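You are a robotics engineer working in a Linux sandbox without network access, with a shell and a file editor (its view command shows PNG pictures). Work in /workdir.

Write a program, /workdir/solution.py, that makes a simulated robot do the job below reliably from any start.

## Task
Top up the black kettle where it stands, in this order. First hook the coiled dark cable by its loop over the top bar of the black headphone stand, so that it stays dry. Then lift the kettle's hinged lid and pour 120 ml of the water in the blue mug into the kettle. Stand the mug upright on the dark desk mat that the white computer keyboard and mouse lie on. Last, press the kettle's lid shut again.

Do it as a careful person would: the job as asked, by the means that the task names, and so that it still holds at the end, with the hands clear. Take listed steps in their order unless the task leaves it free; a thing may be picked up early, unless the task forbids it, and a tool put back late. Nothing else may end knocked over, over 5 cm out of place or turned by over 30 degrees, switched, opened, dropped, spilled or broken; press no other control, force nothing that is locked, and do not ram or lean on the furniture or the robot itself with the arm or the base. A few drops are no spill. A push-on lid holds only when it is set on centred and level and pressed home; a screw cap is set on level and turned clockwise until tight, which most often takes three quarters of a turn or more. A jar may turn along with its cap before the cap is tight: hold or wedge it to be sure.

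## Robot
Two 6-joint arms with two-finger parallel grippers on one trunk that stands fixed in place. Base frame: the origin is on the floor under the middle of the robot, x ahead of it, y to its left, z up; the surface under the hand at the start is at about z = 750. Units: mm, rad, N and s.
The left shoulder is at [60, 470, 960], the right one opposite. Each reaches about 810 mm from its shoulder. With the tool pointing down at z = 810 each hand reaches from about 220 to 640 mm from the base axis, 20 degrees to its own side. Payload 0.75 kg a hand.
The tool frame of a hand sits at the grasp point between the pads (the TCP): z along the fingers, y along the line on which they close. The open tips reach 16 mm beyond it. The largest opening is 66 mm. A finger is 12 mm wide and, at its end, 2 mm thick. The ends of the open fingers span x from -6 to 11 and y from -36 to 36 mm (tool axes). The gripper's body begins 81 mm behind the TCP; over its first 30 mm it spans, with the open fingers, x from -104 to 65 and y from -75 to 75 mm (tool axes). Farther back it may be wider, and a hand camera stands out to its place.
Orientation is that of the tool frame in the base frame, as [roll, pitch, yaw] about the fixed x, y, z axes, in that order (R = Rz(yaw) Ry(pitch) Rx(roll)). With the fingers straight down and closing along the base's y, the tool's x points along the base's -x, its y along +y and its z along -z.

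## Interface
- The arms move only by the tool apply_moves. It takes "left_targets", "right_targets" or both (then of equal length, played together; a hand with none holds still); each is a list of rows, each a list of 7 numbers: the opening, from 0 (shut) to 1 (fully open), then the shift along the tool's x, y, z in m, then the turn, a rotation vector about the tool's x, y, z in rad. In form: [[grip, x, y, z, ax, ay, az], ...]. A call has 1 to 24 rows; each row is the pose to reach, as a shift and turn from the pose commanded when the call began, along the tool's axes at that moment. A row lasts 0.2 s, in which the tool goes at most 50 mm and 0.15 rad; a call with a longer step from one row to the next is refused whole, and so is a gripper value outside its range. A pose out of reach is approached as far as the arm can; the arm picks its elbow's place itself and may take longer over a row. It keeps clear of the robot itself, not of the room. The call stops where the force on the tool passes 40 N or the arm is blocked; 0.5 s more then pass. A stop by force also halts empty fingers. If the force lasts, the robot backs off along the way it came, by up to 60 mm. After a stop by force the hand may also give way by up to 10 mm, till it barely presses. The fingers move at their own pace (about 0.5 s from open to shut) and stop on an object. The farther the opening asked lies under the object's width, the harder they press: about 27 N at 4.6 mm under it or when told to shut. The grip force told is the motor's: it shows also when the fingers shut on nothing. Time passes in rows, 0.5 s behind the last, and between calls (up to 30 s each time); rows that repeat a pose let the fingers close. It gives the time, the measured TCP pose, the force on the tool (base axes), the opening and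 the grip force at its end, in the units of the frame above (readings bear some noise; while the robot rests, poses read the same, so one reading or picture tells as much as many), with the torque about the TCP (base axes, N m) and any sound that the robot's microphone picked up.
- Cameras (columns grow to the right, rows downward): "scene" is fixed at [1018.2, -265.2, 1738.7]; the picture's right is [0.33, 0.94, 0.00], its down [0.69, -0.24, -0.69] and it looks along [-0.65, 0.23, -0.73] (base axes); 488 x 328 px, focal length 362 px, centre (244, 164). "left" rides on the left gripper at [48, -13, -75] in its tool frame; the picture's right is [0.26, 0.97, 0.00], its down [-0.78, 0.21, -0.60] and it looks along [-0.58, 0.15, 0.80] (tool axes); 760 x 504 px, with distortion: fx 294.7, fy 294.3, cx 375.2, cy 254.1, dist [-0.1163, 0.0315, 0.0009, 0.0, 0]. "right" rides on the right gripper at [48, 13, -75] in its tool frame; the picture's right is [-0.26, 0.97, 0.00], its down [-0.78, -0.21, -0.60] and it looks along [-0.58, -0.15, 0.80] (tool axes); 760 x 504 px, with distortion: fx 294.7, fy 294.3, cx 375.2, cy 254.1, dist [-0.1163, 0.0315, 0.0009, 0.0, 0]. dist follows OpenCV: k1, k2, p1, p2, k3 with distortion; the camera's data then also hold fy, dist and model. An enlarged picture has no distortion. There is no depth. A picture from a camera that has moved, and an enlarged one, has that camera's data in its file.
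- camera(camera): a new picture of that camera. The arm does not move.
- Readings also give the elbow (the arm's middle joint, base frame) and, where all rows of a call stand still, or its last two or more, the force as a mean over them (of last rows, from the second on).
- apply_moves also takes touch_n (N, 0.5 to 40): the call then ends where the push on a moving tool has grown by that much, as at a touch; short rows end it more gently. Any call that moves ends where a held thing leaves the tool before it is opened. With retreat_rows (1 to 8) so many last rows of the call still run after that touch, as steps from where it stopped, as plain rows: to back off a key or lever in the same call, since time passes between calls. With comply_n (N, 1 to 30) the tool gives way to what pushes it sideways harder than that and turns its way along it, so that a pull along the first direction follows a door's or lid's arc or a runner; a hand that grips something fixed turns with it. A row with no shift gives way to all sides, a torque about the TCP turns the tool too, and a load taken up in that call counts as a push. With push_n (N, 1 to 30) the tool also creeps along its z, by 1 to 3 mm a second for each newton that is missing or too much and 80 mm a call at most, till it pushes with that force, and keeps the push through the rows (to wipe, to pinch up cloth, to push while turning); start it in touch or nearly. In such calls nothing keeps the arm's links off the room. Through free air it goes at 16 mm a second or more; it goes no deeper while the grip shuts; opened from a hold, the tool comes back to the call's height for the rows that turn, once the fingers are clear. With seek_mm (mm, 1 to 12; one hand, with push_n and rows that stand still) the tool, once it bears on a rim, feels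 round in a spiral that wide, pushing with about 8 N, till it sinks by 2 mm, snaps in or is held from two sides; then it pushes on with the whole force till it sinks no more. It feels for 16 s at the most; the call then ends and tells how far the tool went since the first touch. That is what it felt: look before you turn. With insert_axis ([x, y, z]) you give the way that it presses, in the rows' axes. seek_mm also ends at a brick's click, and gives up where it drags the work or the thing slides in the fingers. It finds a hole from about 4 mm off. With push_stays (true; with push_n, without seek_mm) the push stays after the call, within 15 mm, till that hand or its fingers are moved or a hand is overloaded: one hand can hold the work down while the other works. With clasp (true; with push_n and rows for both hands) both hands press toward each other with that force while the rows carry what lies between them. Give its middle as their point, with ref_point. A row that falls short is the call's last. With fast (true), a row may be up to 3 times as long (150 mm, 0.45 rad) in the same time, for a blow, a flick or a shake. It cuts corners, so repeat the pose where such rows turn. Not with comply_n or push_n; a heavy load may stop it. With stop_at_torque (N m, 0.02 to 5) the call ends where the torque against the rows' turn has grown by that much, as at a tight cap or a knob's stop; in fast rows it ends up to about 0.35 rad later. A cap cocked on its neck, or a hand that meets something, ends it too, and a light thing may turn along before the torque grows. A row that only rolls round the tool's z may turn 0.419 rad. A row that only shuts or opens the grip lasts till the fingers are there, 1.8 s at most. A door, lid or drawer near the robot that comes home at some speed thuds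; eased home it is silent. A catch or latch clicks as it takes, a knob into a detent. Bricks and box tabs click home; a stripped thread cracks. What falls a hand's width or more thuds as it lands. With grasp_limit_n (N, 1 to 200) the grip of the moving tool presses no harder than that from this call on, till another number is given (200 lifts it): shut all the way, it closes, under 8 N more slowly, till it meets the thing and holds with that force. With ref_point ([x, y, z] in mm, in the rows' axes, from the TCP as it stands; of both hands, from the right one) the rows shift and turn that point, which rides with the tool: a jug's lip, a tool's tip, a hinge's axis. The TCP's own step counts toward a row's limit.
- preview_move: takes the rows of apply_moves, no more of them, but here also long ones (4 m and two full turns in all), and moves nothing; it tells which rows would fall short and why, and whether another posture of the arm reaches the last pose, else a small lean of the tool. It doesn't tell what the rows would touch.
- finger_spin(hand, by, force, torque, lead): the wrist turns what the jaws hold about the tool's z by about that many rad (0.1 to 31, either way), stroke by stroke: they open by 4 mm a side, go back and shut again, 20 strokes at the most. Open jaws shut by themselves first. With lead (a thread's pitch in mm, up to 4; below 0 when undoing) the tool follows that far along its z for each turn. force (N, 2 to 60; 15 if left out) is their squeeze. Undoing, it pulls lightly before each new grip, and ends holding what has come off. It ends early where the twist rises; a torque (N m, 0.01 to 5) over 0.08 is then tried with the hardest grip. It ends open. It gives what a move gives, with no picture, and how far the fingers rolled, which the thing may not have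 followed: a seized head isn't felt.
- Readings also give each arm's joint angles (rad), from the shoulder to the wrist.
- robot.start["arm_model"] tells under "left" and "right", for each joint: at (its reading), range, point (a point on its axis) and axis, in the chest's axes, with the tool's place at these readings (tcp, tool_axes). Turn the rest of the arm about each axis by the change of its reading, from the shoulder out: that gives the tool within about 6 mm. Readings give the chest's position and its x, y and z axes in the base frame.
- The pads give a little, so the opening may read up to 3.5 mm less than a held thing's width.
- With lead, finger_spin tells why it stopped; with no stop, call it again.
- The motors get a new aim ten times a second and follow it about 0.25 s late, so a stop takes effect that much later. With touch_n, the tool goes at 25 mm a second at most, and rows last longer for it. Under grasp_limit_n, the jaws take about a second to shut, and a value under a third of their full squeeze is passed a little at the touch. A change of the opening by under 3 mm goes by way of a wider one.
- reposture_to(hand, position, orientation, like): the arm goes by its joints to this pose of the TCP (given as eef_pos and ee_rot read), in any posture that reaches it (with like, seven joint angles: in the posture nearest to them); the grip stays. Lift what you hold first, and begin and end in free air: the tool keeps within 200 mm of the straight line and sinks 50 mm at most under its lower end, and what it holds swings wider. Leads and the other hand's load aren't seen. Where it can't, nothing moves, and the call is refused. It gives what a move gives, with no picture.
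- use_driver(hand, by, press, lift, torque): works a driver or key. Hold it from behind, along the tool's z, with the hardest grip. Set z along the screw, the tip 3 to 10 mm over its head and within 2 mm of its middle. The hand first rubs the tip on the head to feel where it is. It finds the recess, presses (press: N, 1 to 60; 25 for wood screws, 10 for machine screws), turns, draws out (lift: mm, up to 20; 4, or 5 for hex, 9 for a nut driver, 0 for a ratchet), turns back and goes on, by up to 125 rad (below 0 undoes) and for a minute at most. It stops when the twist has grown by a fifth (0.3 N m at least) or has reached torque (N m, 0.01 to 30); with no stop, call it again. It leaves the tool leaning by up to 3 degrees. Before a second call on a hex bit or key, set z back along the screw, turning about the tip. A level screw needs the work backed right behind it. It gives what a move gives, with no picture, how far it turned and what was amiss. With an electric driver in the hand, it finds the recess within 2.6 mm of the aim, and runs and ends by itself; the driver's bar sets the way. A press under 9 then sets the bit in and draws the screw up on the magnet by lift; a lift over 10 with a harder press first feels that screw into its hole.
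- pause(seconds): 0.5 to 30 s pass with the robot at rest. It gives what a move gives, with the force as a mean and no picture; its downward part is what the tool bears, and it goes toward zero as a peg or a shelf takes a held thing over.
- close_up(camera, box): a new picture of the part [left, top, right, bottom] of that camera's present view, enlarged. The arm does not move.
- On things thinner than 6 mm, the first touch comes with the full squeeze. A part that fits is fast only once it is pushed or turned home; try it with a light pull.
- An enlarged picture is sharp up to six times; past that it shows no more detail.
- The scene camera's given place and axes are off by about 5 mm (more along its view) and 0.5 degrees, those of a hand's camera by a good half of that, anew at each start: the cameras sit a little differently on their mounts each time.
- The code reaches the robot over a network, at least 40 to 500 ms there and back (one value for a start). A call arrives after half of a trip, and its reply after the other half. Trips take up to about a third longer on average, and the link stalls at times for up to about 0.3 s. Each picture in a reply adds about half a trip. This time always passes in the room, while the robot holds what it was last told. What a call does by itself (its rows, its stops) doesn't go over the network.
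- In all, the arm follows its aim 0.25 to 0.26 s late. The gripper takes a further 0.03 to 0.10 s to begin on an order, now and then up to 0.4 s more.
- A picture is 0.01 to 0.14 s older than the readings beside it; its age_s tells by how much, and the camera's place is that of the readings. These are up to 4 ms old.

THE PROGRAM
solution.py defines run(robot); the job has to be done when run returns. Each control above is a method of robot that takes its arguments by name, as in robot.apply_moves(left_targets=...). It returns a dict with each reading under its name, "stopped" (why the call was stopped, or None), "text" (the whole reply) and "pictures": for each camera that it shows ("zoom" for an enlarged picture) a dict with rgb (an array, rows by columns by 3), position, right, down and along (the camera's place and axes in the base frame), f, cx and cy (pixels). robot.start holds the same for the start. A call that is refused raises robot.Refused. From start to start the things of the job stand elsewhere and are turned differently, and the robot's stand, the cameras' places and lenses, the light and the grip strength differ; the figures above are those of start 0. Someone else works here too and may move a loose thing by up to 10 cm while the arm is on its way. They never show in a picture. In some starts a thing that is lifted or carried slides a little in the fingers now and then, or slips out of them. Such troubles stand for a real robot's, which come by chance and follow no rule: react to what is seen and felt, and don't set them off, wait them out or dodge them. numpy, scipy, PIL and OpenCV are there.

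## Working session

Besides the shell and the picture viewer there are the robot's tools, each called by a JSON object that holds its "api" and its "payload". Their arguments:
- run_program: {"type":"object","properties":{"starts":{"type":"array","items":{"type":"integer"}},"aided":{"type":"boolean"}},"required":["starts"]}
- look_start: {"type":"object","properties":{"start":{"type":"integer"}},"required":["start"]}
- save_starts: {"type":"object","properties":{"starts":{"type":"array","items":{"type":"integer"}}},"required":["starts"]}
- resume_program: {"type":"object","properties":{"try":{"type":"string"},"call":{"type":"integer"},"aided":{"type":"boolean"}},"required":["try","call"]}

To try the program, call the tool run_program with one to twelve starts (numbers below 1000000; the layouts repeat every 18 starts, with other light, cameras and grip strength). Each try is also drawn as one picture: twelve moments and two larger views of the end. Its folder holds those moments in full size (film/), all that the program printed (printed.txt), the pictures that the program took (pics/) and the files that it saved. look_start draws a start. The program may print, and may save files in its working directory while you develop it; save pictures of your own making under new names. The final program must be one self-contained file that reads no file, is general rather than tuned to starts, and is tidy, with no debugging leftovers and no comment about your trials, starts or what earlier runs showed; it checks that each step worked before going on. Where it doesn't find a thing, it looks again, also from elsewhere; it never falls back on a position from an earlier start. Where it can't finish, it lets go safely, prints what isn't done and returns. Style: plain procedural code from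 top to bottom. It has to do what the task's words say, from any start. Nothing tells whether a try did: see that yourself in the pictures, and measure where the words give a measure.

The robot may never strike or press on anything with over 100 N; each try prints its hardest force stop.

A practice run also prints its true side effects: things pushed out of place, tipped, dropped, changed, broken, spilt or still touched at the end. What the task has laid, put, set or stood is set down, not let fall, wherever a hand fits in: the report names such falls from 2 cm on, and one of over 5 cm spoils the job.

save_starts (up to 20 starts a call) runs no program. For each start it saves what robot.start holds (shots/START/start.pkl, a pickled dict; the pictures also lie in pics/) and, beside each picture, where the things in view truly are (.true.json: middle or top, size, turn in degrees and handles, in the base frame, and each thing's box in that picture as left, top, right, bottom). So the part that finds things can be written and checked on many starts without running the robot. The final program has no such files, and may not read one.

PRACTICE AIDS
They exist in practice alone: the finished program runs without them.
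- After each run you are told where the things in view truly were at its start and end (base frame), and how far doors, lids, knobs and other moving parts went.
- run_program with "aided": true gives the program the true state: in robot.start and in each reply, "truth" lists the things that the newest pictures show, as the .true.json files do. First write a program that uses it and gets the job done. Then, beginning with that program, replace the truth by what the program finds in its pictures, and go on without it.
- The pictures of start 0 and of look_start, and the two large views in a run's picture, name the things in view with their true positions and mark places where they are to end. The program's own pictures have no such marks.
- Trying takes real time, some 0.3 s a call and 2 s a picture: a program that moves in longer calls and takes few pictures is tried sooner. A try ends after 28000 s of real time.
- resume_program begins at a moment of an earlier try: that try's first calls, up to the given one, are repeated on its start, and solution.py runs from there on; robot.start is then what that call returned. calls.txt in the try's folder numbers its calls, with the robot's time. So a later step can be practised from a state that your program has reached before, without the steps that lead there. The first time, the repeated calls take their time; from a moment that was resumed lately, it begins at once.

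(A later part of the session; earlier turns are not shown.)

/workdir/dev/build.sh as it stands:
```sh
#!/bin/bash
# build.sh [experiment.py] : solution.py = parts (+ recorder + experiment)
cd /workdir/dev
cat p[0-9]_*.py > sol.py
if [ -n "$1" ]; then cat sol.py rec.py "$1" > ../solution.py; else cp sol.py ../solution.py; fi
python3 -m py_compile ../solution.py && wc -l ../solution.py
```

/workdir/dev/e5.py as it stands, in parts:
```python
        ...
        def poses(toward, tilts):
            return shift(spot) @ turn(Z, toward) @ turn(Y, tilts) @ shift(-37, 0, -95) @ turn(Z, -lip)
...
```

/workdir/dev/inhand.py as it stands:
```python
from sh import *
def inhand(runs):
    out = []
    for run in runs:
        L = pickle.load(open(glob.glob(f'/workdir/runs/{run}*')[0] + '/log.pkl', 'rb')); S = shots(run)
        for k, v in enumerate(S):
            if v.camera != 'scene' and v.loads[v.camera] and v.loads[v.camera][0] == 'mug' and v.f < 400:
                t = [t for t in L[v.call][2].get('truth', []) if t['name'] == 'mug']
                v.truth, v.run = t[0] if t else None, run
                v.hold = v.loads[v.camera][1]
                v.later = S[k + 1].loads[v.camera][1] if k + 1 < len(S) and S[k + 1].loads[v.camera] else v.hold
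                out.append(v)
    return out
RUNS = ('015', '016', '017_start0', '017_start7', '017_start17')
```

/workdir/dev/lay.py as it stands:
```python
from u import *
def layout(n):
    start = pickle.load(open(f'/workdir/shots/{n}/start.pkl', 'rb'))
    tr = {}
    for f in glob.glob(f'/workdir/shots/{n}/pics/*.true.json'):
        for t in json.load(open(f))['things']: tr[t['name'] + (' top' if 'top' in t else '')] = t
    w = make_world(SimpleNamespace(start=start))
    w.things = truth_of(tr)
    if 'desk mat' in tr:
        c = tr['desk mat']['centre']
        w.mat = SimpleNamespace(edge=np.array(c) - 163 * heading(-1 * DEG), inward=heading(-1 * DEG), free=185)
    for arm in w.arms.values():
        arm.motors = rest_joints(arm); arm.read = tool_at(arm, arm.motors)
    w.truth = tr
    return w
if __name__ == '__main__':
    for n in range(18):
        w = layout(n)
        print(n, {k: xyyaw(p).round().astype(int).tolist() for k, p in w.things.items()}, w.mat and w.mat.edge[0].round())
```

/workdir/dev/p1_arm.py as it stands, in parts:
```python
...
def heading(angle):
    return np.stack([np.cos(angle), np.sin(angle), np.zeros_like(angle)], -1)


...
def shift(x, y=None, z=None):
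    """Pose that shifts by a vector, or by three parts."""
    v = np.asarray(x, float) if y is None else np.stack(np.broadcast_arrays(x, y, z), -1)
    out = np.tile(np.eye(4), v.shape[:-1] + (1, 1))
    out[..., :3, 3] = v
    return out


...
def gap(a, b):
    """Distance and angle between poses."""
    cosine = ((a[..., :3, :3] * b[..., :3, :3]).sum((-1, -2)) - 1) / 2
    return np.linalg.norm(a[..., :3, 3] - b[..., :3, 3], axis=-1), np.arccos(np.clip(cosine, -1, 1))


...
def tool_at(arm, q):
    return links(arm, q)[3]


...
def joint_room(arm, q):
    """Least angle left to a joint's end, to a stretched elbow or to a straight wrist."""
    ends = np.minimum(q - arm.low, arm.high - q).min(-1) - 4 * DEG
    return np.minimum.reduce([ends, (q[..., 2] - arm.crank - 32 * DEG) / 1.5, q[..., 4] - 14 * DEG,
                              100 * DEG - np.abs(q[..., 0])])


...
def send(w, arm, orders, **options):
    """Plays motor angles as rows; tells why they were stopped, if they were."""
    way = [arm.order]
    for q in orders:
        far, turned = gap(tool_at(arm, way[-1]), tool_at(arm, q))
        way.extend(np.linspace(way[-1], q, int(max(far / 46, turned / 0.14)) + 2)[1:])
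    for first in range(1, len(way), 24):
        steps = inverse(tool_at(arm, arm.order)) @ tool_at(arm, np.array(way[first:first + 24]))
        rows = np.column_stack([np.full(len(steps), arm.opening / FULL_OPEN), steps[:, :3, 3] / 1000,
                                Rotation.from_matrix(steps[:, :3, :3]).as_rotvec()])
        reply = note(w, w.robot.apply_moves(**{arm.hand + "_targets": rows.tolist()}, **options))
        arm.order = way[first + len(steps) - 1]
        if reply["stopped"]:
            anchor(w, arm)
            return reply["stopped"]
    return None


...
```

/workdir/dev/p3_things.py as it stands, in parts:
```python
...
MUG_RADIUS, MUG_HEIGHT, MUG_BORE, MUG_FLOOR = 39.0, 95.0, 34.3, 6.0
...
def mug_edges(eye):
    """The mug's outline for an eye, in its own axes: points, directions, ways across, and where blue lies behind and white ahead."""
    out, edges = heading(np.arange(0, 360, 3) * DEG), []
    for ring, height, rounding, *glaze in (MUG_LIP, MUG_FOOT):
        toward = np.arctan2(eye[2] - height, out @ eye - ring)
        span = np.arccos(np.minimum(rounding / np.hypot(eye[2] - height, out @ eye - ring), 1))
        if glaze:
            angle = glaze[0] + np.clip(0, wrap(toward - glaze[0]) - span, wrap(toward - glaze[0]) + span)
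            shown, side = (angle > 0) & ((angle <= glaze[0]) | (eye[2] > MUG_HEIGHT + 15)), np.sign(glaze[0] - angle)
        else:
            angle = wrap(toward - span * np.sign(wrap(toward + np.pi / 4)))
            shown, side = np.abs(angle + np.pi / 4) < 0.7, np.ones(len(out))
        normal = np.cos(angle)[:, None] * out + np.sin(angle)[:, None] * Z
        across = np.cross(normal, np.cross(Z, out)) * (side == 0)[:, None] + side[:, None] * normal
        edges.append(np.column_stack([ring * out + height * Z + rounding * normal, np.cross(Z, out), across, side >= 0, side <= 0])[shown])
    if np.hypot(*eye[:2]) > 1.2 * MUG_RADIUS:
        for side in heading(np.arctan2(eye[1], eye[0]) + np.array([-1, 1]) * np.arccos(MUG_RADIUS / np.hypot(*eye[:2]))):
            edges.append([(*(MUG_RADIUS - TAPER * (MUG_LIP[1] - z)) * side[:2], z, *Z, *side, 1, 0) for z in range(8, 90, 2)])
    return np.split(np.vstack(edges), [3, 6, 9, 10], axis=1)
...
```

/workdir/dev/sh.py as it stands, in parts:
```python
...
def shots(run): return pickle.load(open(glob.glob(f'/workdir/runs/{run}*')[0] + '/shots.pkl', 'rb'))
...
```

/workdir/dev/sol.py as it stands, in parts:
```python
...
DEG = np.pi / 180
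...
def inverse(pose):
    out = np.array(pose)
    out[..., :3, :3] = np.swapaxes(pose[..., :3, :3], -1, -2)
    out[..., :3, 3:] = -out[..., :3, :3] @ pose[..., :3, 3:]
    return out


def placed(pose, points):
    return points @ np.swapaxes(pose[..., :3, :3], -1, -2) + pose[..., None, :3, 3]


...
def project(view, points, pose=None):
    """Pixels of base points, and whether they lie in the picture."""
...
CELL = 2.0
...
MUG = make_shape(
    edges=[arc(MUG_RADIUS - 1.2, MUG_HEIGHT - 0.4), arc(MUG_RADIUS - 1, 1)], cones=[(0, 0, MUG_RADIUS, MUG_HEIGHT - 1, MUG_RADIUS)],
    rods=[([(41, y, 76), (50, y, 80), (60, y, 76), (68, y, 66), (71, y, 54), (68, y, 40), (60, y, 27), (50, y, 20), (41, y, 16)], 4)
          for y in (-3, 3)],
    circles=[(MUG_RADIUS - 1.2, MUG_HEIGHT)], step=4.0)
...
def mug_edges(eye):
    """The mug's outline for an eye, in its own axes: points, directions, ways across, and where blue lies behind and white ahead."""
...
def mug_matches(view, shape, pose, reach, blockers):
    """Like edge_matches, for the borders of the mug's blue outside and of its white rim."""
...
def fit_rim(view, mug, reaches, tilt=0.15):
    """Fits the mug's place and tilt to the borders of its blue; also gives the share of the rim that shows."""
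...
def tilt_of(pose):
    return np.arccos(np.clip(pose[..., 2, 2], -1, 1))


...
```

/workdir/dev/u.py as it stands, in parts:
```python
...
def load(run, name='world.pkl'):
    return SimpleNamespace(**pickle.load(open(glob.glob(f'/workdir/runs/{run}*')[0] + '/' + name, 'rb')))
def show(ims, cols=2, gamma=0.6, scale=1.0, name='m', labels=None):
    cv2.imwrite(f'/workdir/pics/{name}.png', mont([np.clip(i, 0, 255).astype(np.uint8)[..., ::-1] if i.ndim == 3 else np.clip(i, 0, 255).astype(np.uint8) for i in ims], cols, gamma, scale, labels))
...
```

View /workdir/pics/m.png

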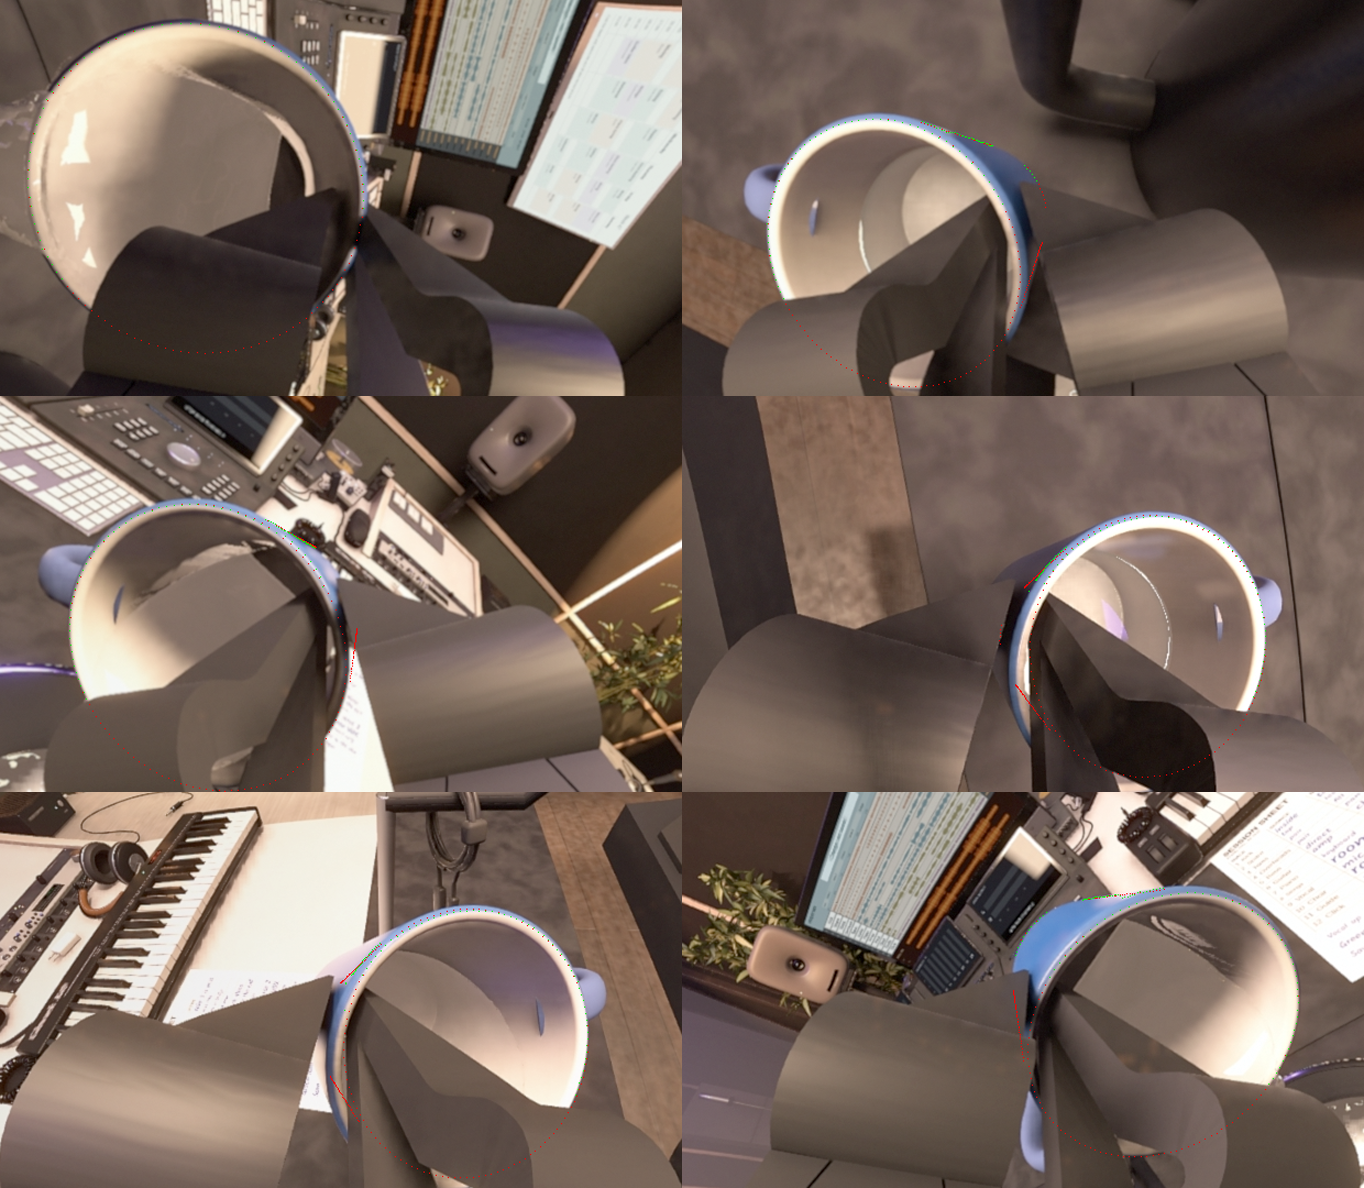

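```bash
cd /workdir/dev && cat > t40.py <<'EOF'
from inhand import *
import sol
def scene_views(runs):
    out = []
    for run in runs:
        S = shots(run); L = pickle.load(open(glob.glob(f'/workdir/runs/{run}*')[0] + '/log.pkl', 'rb'))
        for v in S:
            if v.camera == 'scene' and any(l and l[0] == 'mug' for l in v.loads.values()):
                t = [t for t in L[v.call][2].get('truth', []) if t['name'] == 'mug']
                v.truth, v.run, v.cache = t[0] if t else None, run, {}
                out.append(v)
    return out
if __name__ == '__main__':
  ims = []
  for v in scene_views(RUNS):
    mug, share = fit_rim(v, v.things['mug'], (20, 12, 6, 3, 1.5, 1))
    P = mug_edges(placed(inverse(mug), v.pose[None, :3, 3])[0])[0]
    points, pixels, normals, size = mug_matches(v, MUG, mug, 1.5, ())
    miss = ((project(v, placed(mug, points))[0] - pixels) * normals).sum(1) * size
    print(v.run, v.call, 'true', v.truth and v.truth['tilt'], 'hand', round(tilt_of(v.things['mug']) / DEG, 1), 'scene', round(tilt_of(mug) / DEG, 1), len(P), np.sum(np.abs(miss) < 0.7), np.median(np.abs(miss)).round(2), mug[:3, 3] - v.things['mug'][:3, 3])
    c = project(v, placed(mug, np.array([[0, 0, 47.]])))[0][0]
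    M = np.array([[3, 0, 200 - 3 * c[0]], [0, 3, 200 - 3 * c[1]]])
    im = cv2.warpAffine((255 * (v.rgb / 255.) ** 0.7).astype(np.uint8), M, (400, 400), flags=cv2.INTER_CUBIC)
    for u_, v_ in project(v, placed(mug, P))[0] @ M[:, :2].T + M[:, 2]: cv2.circle(im, (int(round(u_)), int(round(v_))), 1, (255, 0, 0), -1)
    for u_, v_ in pixels @ M[:, :2].T + M[:, 2]: cv2.circle(im, (int(round(u_)), int(round(v_))), 1, (0, 255, 0), -1)
    ims.append(im)
  show(ims[:2] + ims[3:], 3, 1.0, 1.0)
EOF
python3 t40.py
```

```text
015 20 true 34 hand 32.9 scene 34.7 252 132 0.27 [ 3.22 -6.62  3.72]
015 34 true 35 hand 33.1 scene 35.0 253 123 0.33 [ 5.45 -7.65  4.65]
016 15 true 29 hand 31.4 scene 28.7 260 102 0.23 [-1.63  5.47 -4.23]
016 31 true 34 hand 34.3 scene 33.4 260 109 0.24 [-0.75  3.53 -2.9 ]
017_start0 130 true 37 hand 35.5 scene 36.3 259 201 0.22 [ 2.    5.23 -4.01]
017_start7 109 true 44 hand 35.8 scene 43.1 260 202 0.22 [  3.43 -14.53   0.47]
017_start7 116 true 45 hand 35.7 scene 44.0 259 209 0.21 [  3.61 -14.83   1.44]
017_start7 123 true 48 hand 37.8 scene 47.5 259 199 0.27 [ -0.29 -17.73   2.34]
017_start7 130 true 46 hand 39.2 scene 45.7 260 201 0.22 [  1.34 -10.71   0.9 ]
017_start17 104 true 43 hand 36.2 scene 39.7 260 154 0.29 [ 13.49 -12.29  -1.54]
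```

View /workdir/pics/m.png

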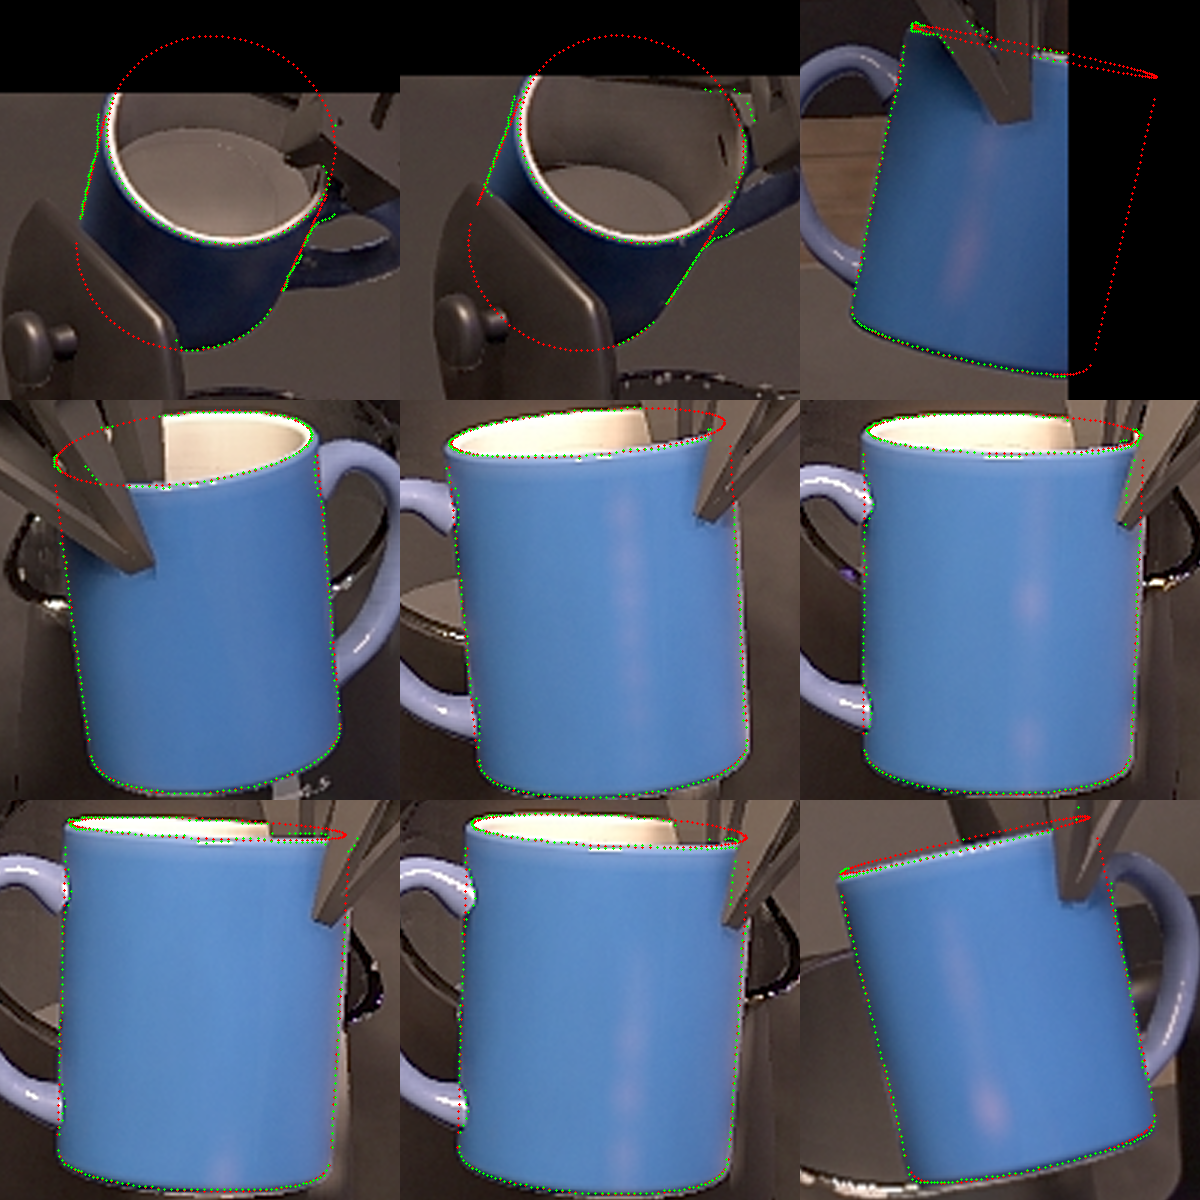

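```bash
cd /workdir/dev && python3 - <<'EOF'
s = open('p3_things.py').read()
s = s.replace("(eye[2] > MUG_HEIGHT + 15)), np.sign", "(eye[2] > MUG_HEIGHT + 0.1 * np.linalg.norm(eye))), np.sign")
open('p3_things.py', 'w').write(s)
s = open('p1_arm.py').read()
s = s.replace("(q[..., 2] - arm.crank - 32 * DEG) / 1.5", "(q[..., 2] - arm.crank - 40 * DEG) / 1.2")
s = s.replace('''        far, turned = gap(tool_at(arm, way[-1]), tool_at(arm, q))
        way.extend(np.linspace(way[-1], q, int(max(far / 46, turned / 0.14)) + 2)[1:])
''', '''        poses = tool_at(arm, np.linspace(way[-1], q, 9))
        far, turned = gap(poses[:-1], poses[1:])
        way.extend(np.linspace(way[-1], q, int(8 * max(far.max() / 46, turned.max() / 0.14)) + 2)[1:])
''')
open('p1_arm.py', 'w').write(s)
s = open('lay.py').read()
s = s.replace('''        w.mat = SimpleNamespace(edge=np.array(c) - 163 * heading(-1 * DEG), inward=heading(-1 * DEG), free=185)
''', '''        m = BASE_MAT; d = np.array([c[0] - 716, c[1] - 305, 0])
        edge = m.edge + d; along = edge @ np.cross(Z, m.inward)
        w.mat = SimpleNamespace(edge=m.edge + d * X, inward=m.inward, ends=(m.ends[0] + d[1], m.ends[1]), clutter=ndimage.shift(m.clutter, d[:2] / CELL, order=0, mode='nearest'))
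    p = start['pictures']['scene']; w.eye = np.array(p['position'])
''').replace("def layout(n):", "BASE_MAT = load('017_start0', 'open_lid.pkl').mat\ndef layout(n):").replace("w.mat and w.mat.edge[0].round())", "w.mat and (w.mat.edge[0].round(), w.mat.ends), w.eye)")
open('lay.py', 'w').write(s)
EOF
./build.sh; python3 lay.py; grep -h find_mat ../runs/01[457]*/printed.txt | cut -c1-200
```

```text
1807 ../solution.py
0 {'kettle': [434, -72, 104], 'mug': [378, 247, -116], 'cable': [401, -242, -179], 'stand': [407, -400, -145]} (np.float64(552.0), (np.float64(-280.0), np.float64(664.0))) [1018.2 -265.2 1738.7]
1 {'kettle': [420, -90, -90], 'mug': [384, 203, 38], 'cable': [280, -262, -126], 'stand': [433, -468, 94]} (np.float64(502.0), (np.float64(-330.0), np.float64(664.0))) [ 546.6 -537.2 1780.2]
2 {'kettle': [365, -36, -64], 'mug': [363, 153, 88], 'cable': [327, -385, 87], 'stand': [478, -449, 99]} (np.float64(552.0), (np.float64(-330.0), np.float64(664.0))) [1186.4  -68.8 1555.6]
3 {'kettle': [381, -22, -2], 'mug': [430, 185, 62], 'cable': [359, -231, 4], 'stand': [469, -383, 93]} (np.float64(552.0), (np.float64(-280.0), np.float64(664.0))) [ 185.1 -914.7 1909.1]
4 {'kettle': [420, -40, -90], 'mug': [331, 307, -88], 'cable': [285, -113, -168], 'stand': [319, -400, 118]} (np.float64(502.0), (np.float64(-280.0), np.float64(664.0))) [ 671.7 -751.5 1962.7]
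5 {'kettle': [415, 6, 177], 'mug': [359, 192, -38], 'cable': [280, -208, -72], 'stand': [452, -312, 88]} (np.float64(552.0), (np.float64(-230.0), np.float64(664.0))) [ 357.6 1058.4 1801.3]
6 {'kettle': [375, 10, -169], 'mug': [344, 384, 94], 'cable': [308, -163, -141], 'stand': [434, -202, -180]} (np.float64(502.0), (np.float64(-180.0), np.float64(664.0))) [ 746.7  515.  1724.2]
7 {'kettle': [443, 1, 174], 'mug': [313, 223, 0], 'cable': [323, -196, -49], 'stand': [484, -252, -180]} (np.float64(552.0), (np.float64(-230.0), np.float64(664.0))) [ 684.1 -509.  1693.2]
8 {'kettle': [470, -40, -90], 'mug': [438, 163, -131], 'cable': [289, -224, 74], 'stand': [367, -383, -56]} (np.float64(552.0), (np.float64(-280.0), np.float64(664.0))) [1372.6  -13.2 1880.8]
9 {'kettle': [370, 41, -79], 'mug': [336, 346, 29], 'cable': [267, -208, 165], 'stand': [403, -263, -179]} (np.float64(502.0), (np.float64(-230.0), np.float64(664.0))) [ 729.4  673.7 1593.7]
10 {'kettle': [352, -31, 159], 'mug': [317, 177, 143], 'cable': [235, -214, -54], 'stand': [434, -302, -180]} (np.float64(502.0), (np.float64(-280.0), np.float64(664.0))) [ 384.7  621.6 1725. ]
11 {'kettle': [339, -104, -122], 'mug': [279, 87, 55], 'cable': [243, -421, 78], 'stand': [405, -464, 70]} (np.float64(502.0), (np.float64(-330.0), np.float64(664.0))) [1011.4 -288.9 1643.5]
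12 {'kettle': [307, -60, 45], 'mug': [424, 193, -160], 'cable': [234, -278, -4], 'stand': [411, -467, 66]} (np.float64(502.0), (np.float64(-330.0), np.float64(664.0))) [ 962.7  118.9 1710. ]
13 {'kettle': [352, 9, -20], 'mug': [289, 272, 9], 'cable': [307, -235, 97], 'stand': [472, -352, -180]} (np.float64(552.0), (np.float64(-230.0), np.float64(664.0))) [1084.1 -591.1 1935.1]
14 {'kettle': [393, 36, -172], 'mug': [320, 334, 31], 'cable': [244, -151, -48], 'stand': [411, -357, 133]} (np.float64(502.0), (np.float64(-230.0), np.float64(664.0))) [ 981.1 -413.6 1566.9]
15 {'kettle': [420, 10, -90], 'mug': [362, 255, -107], 'cable': [279, -36, -128], 'stand': [364, -269, -53]} (np.float64(502.0), (np.float64(-230.0), np.float64(664.0))) [ 940.9  -96.7 1747.8]
16 {'kettle': [365, 72, -167], 'mug': [368, 349, -28], 'cable': [236, -159, -76], 'stand': [434, -252, -180]} (np.float64(502.0), (np.float64(-230.0), np.float64(664.0))) [ 855.6 -337.1 1651.9]
17 {'kettle': [354, -54, 106], 'mug': [369, 311, 71], 'cable': [323, -258, 167], 'stand': [426, -394, 80]} (np.float64(502.0), (np.float64(-280.0), np.float64(664.0))) [1029.1 -152.5 1628. ]
     [41] find_mat -> (array([542.,   0., 750.]), array([ 1.  , -0.01,  0.  ]), (np.float64(-332.0), np.float64(592.0))) (5.6s)
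     [41] find_mat -> (array([552.,   0., 750.]), array([ 1.  , -0.01,  0.  ]), (np.float64(-280.0), np.float64(664.0))) (5.2s)
     [41] find_mat -> (array([497.,   0., 750.]), array([ 1.  , -0.02,  0.  ]), (np.float64(-284.0), np.float64(696.0))) (5.3s)
     [42] find_mat -> (array([545.,   0., 750.]), array([ 1.  , -0.02,  0.  ]), (np.float64(-208.0), np.float64(696.0))) (5.3s)
```

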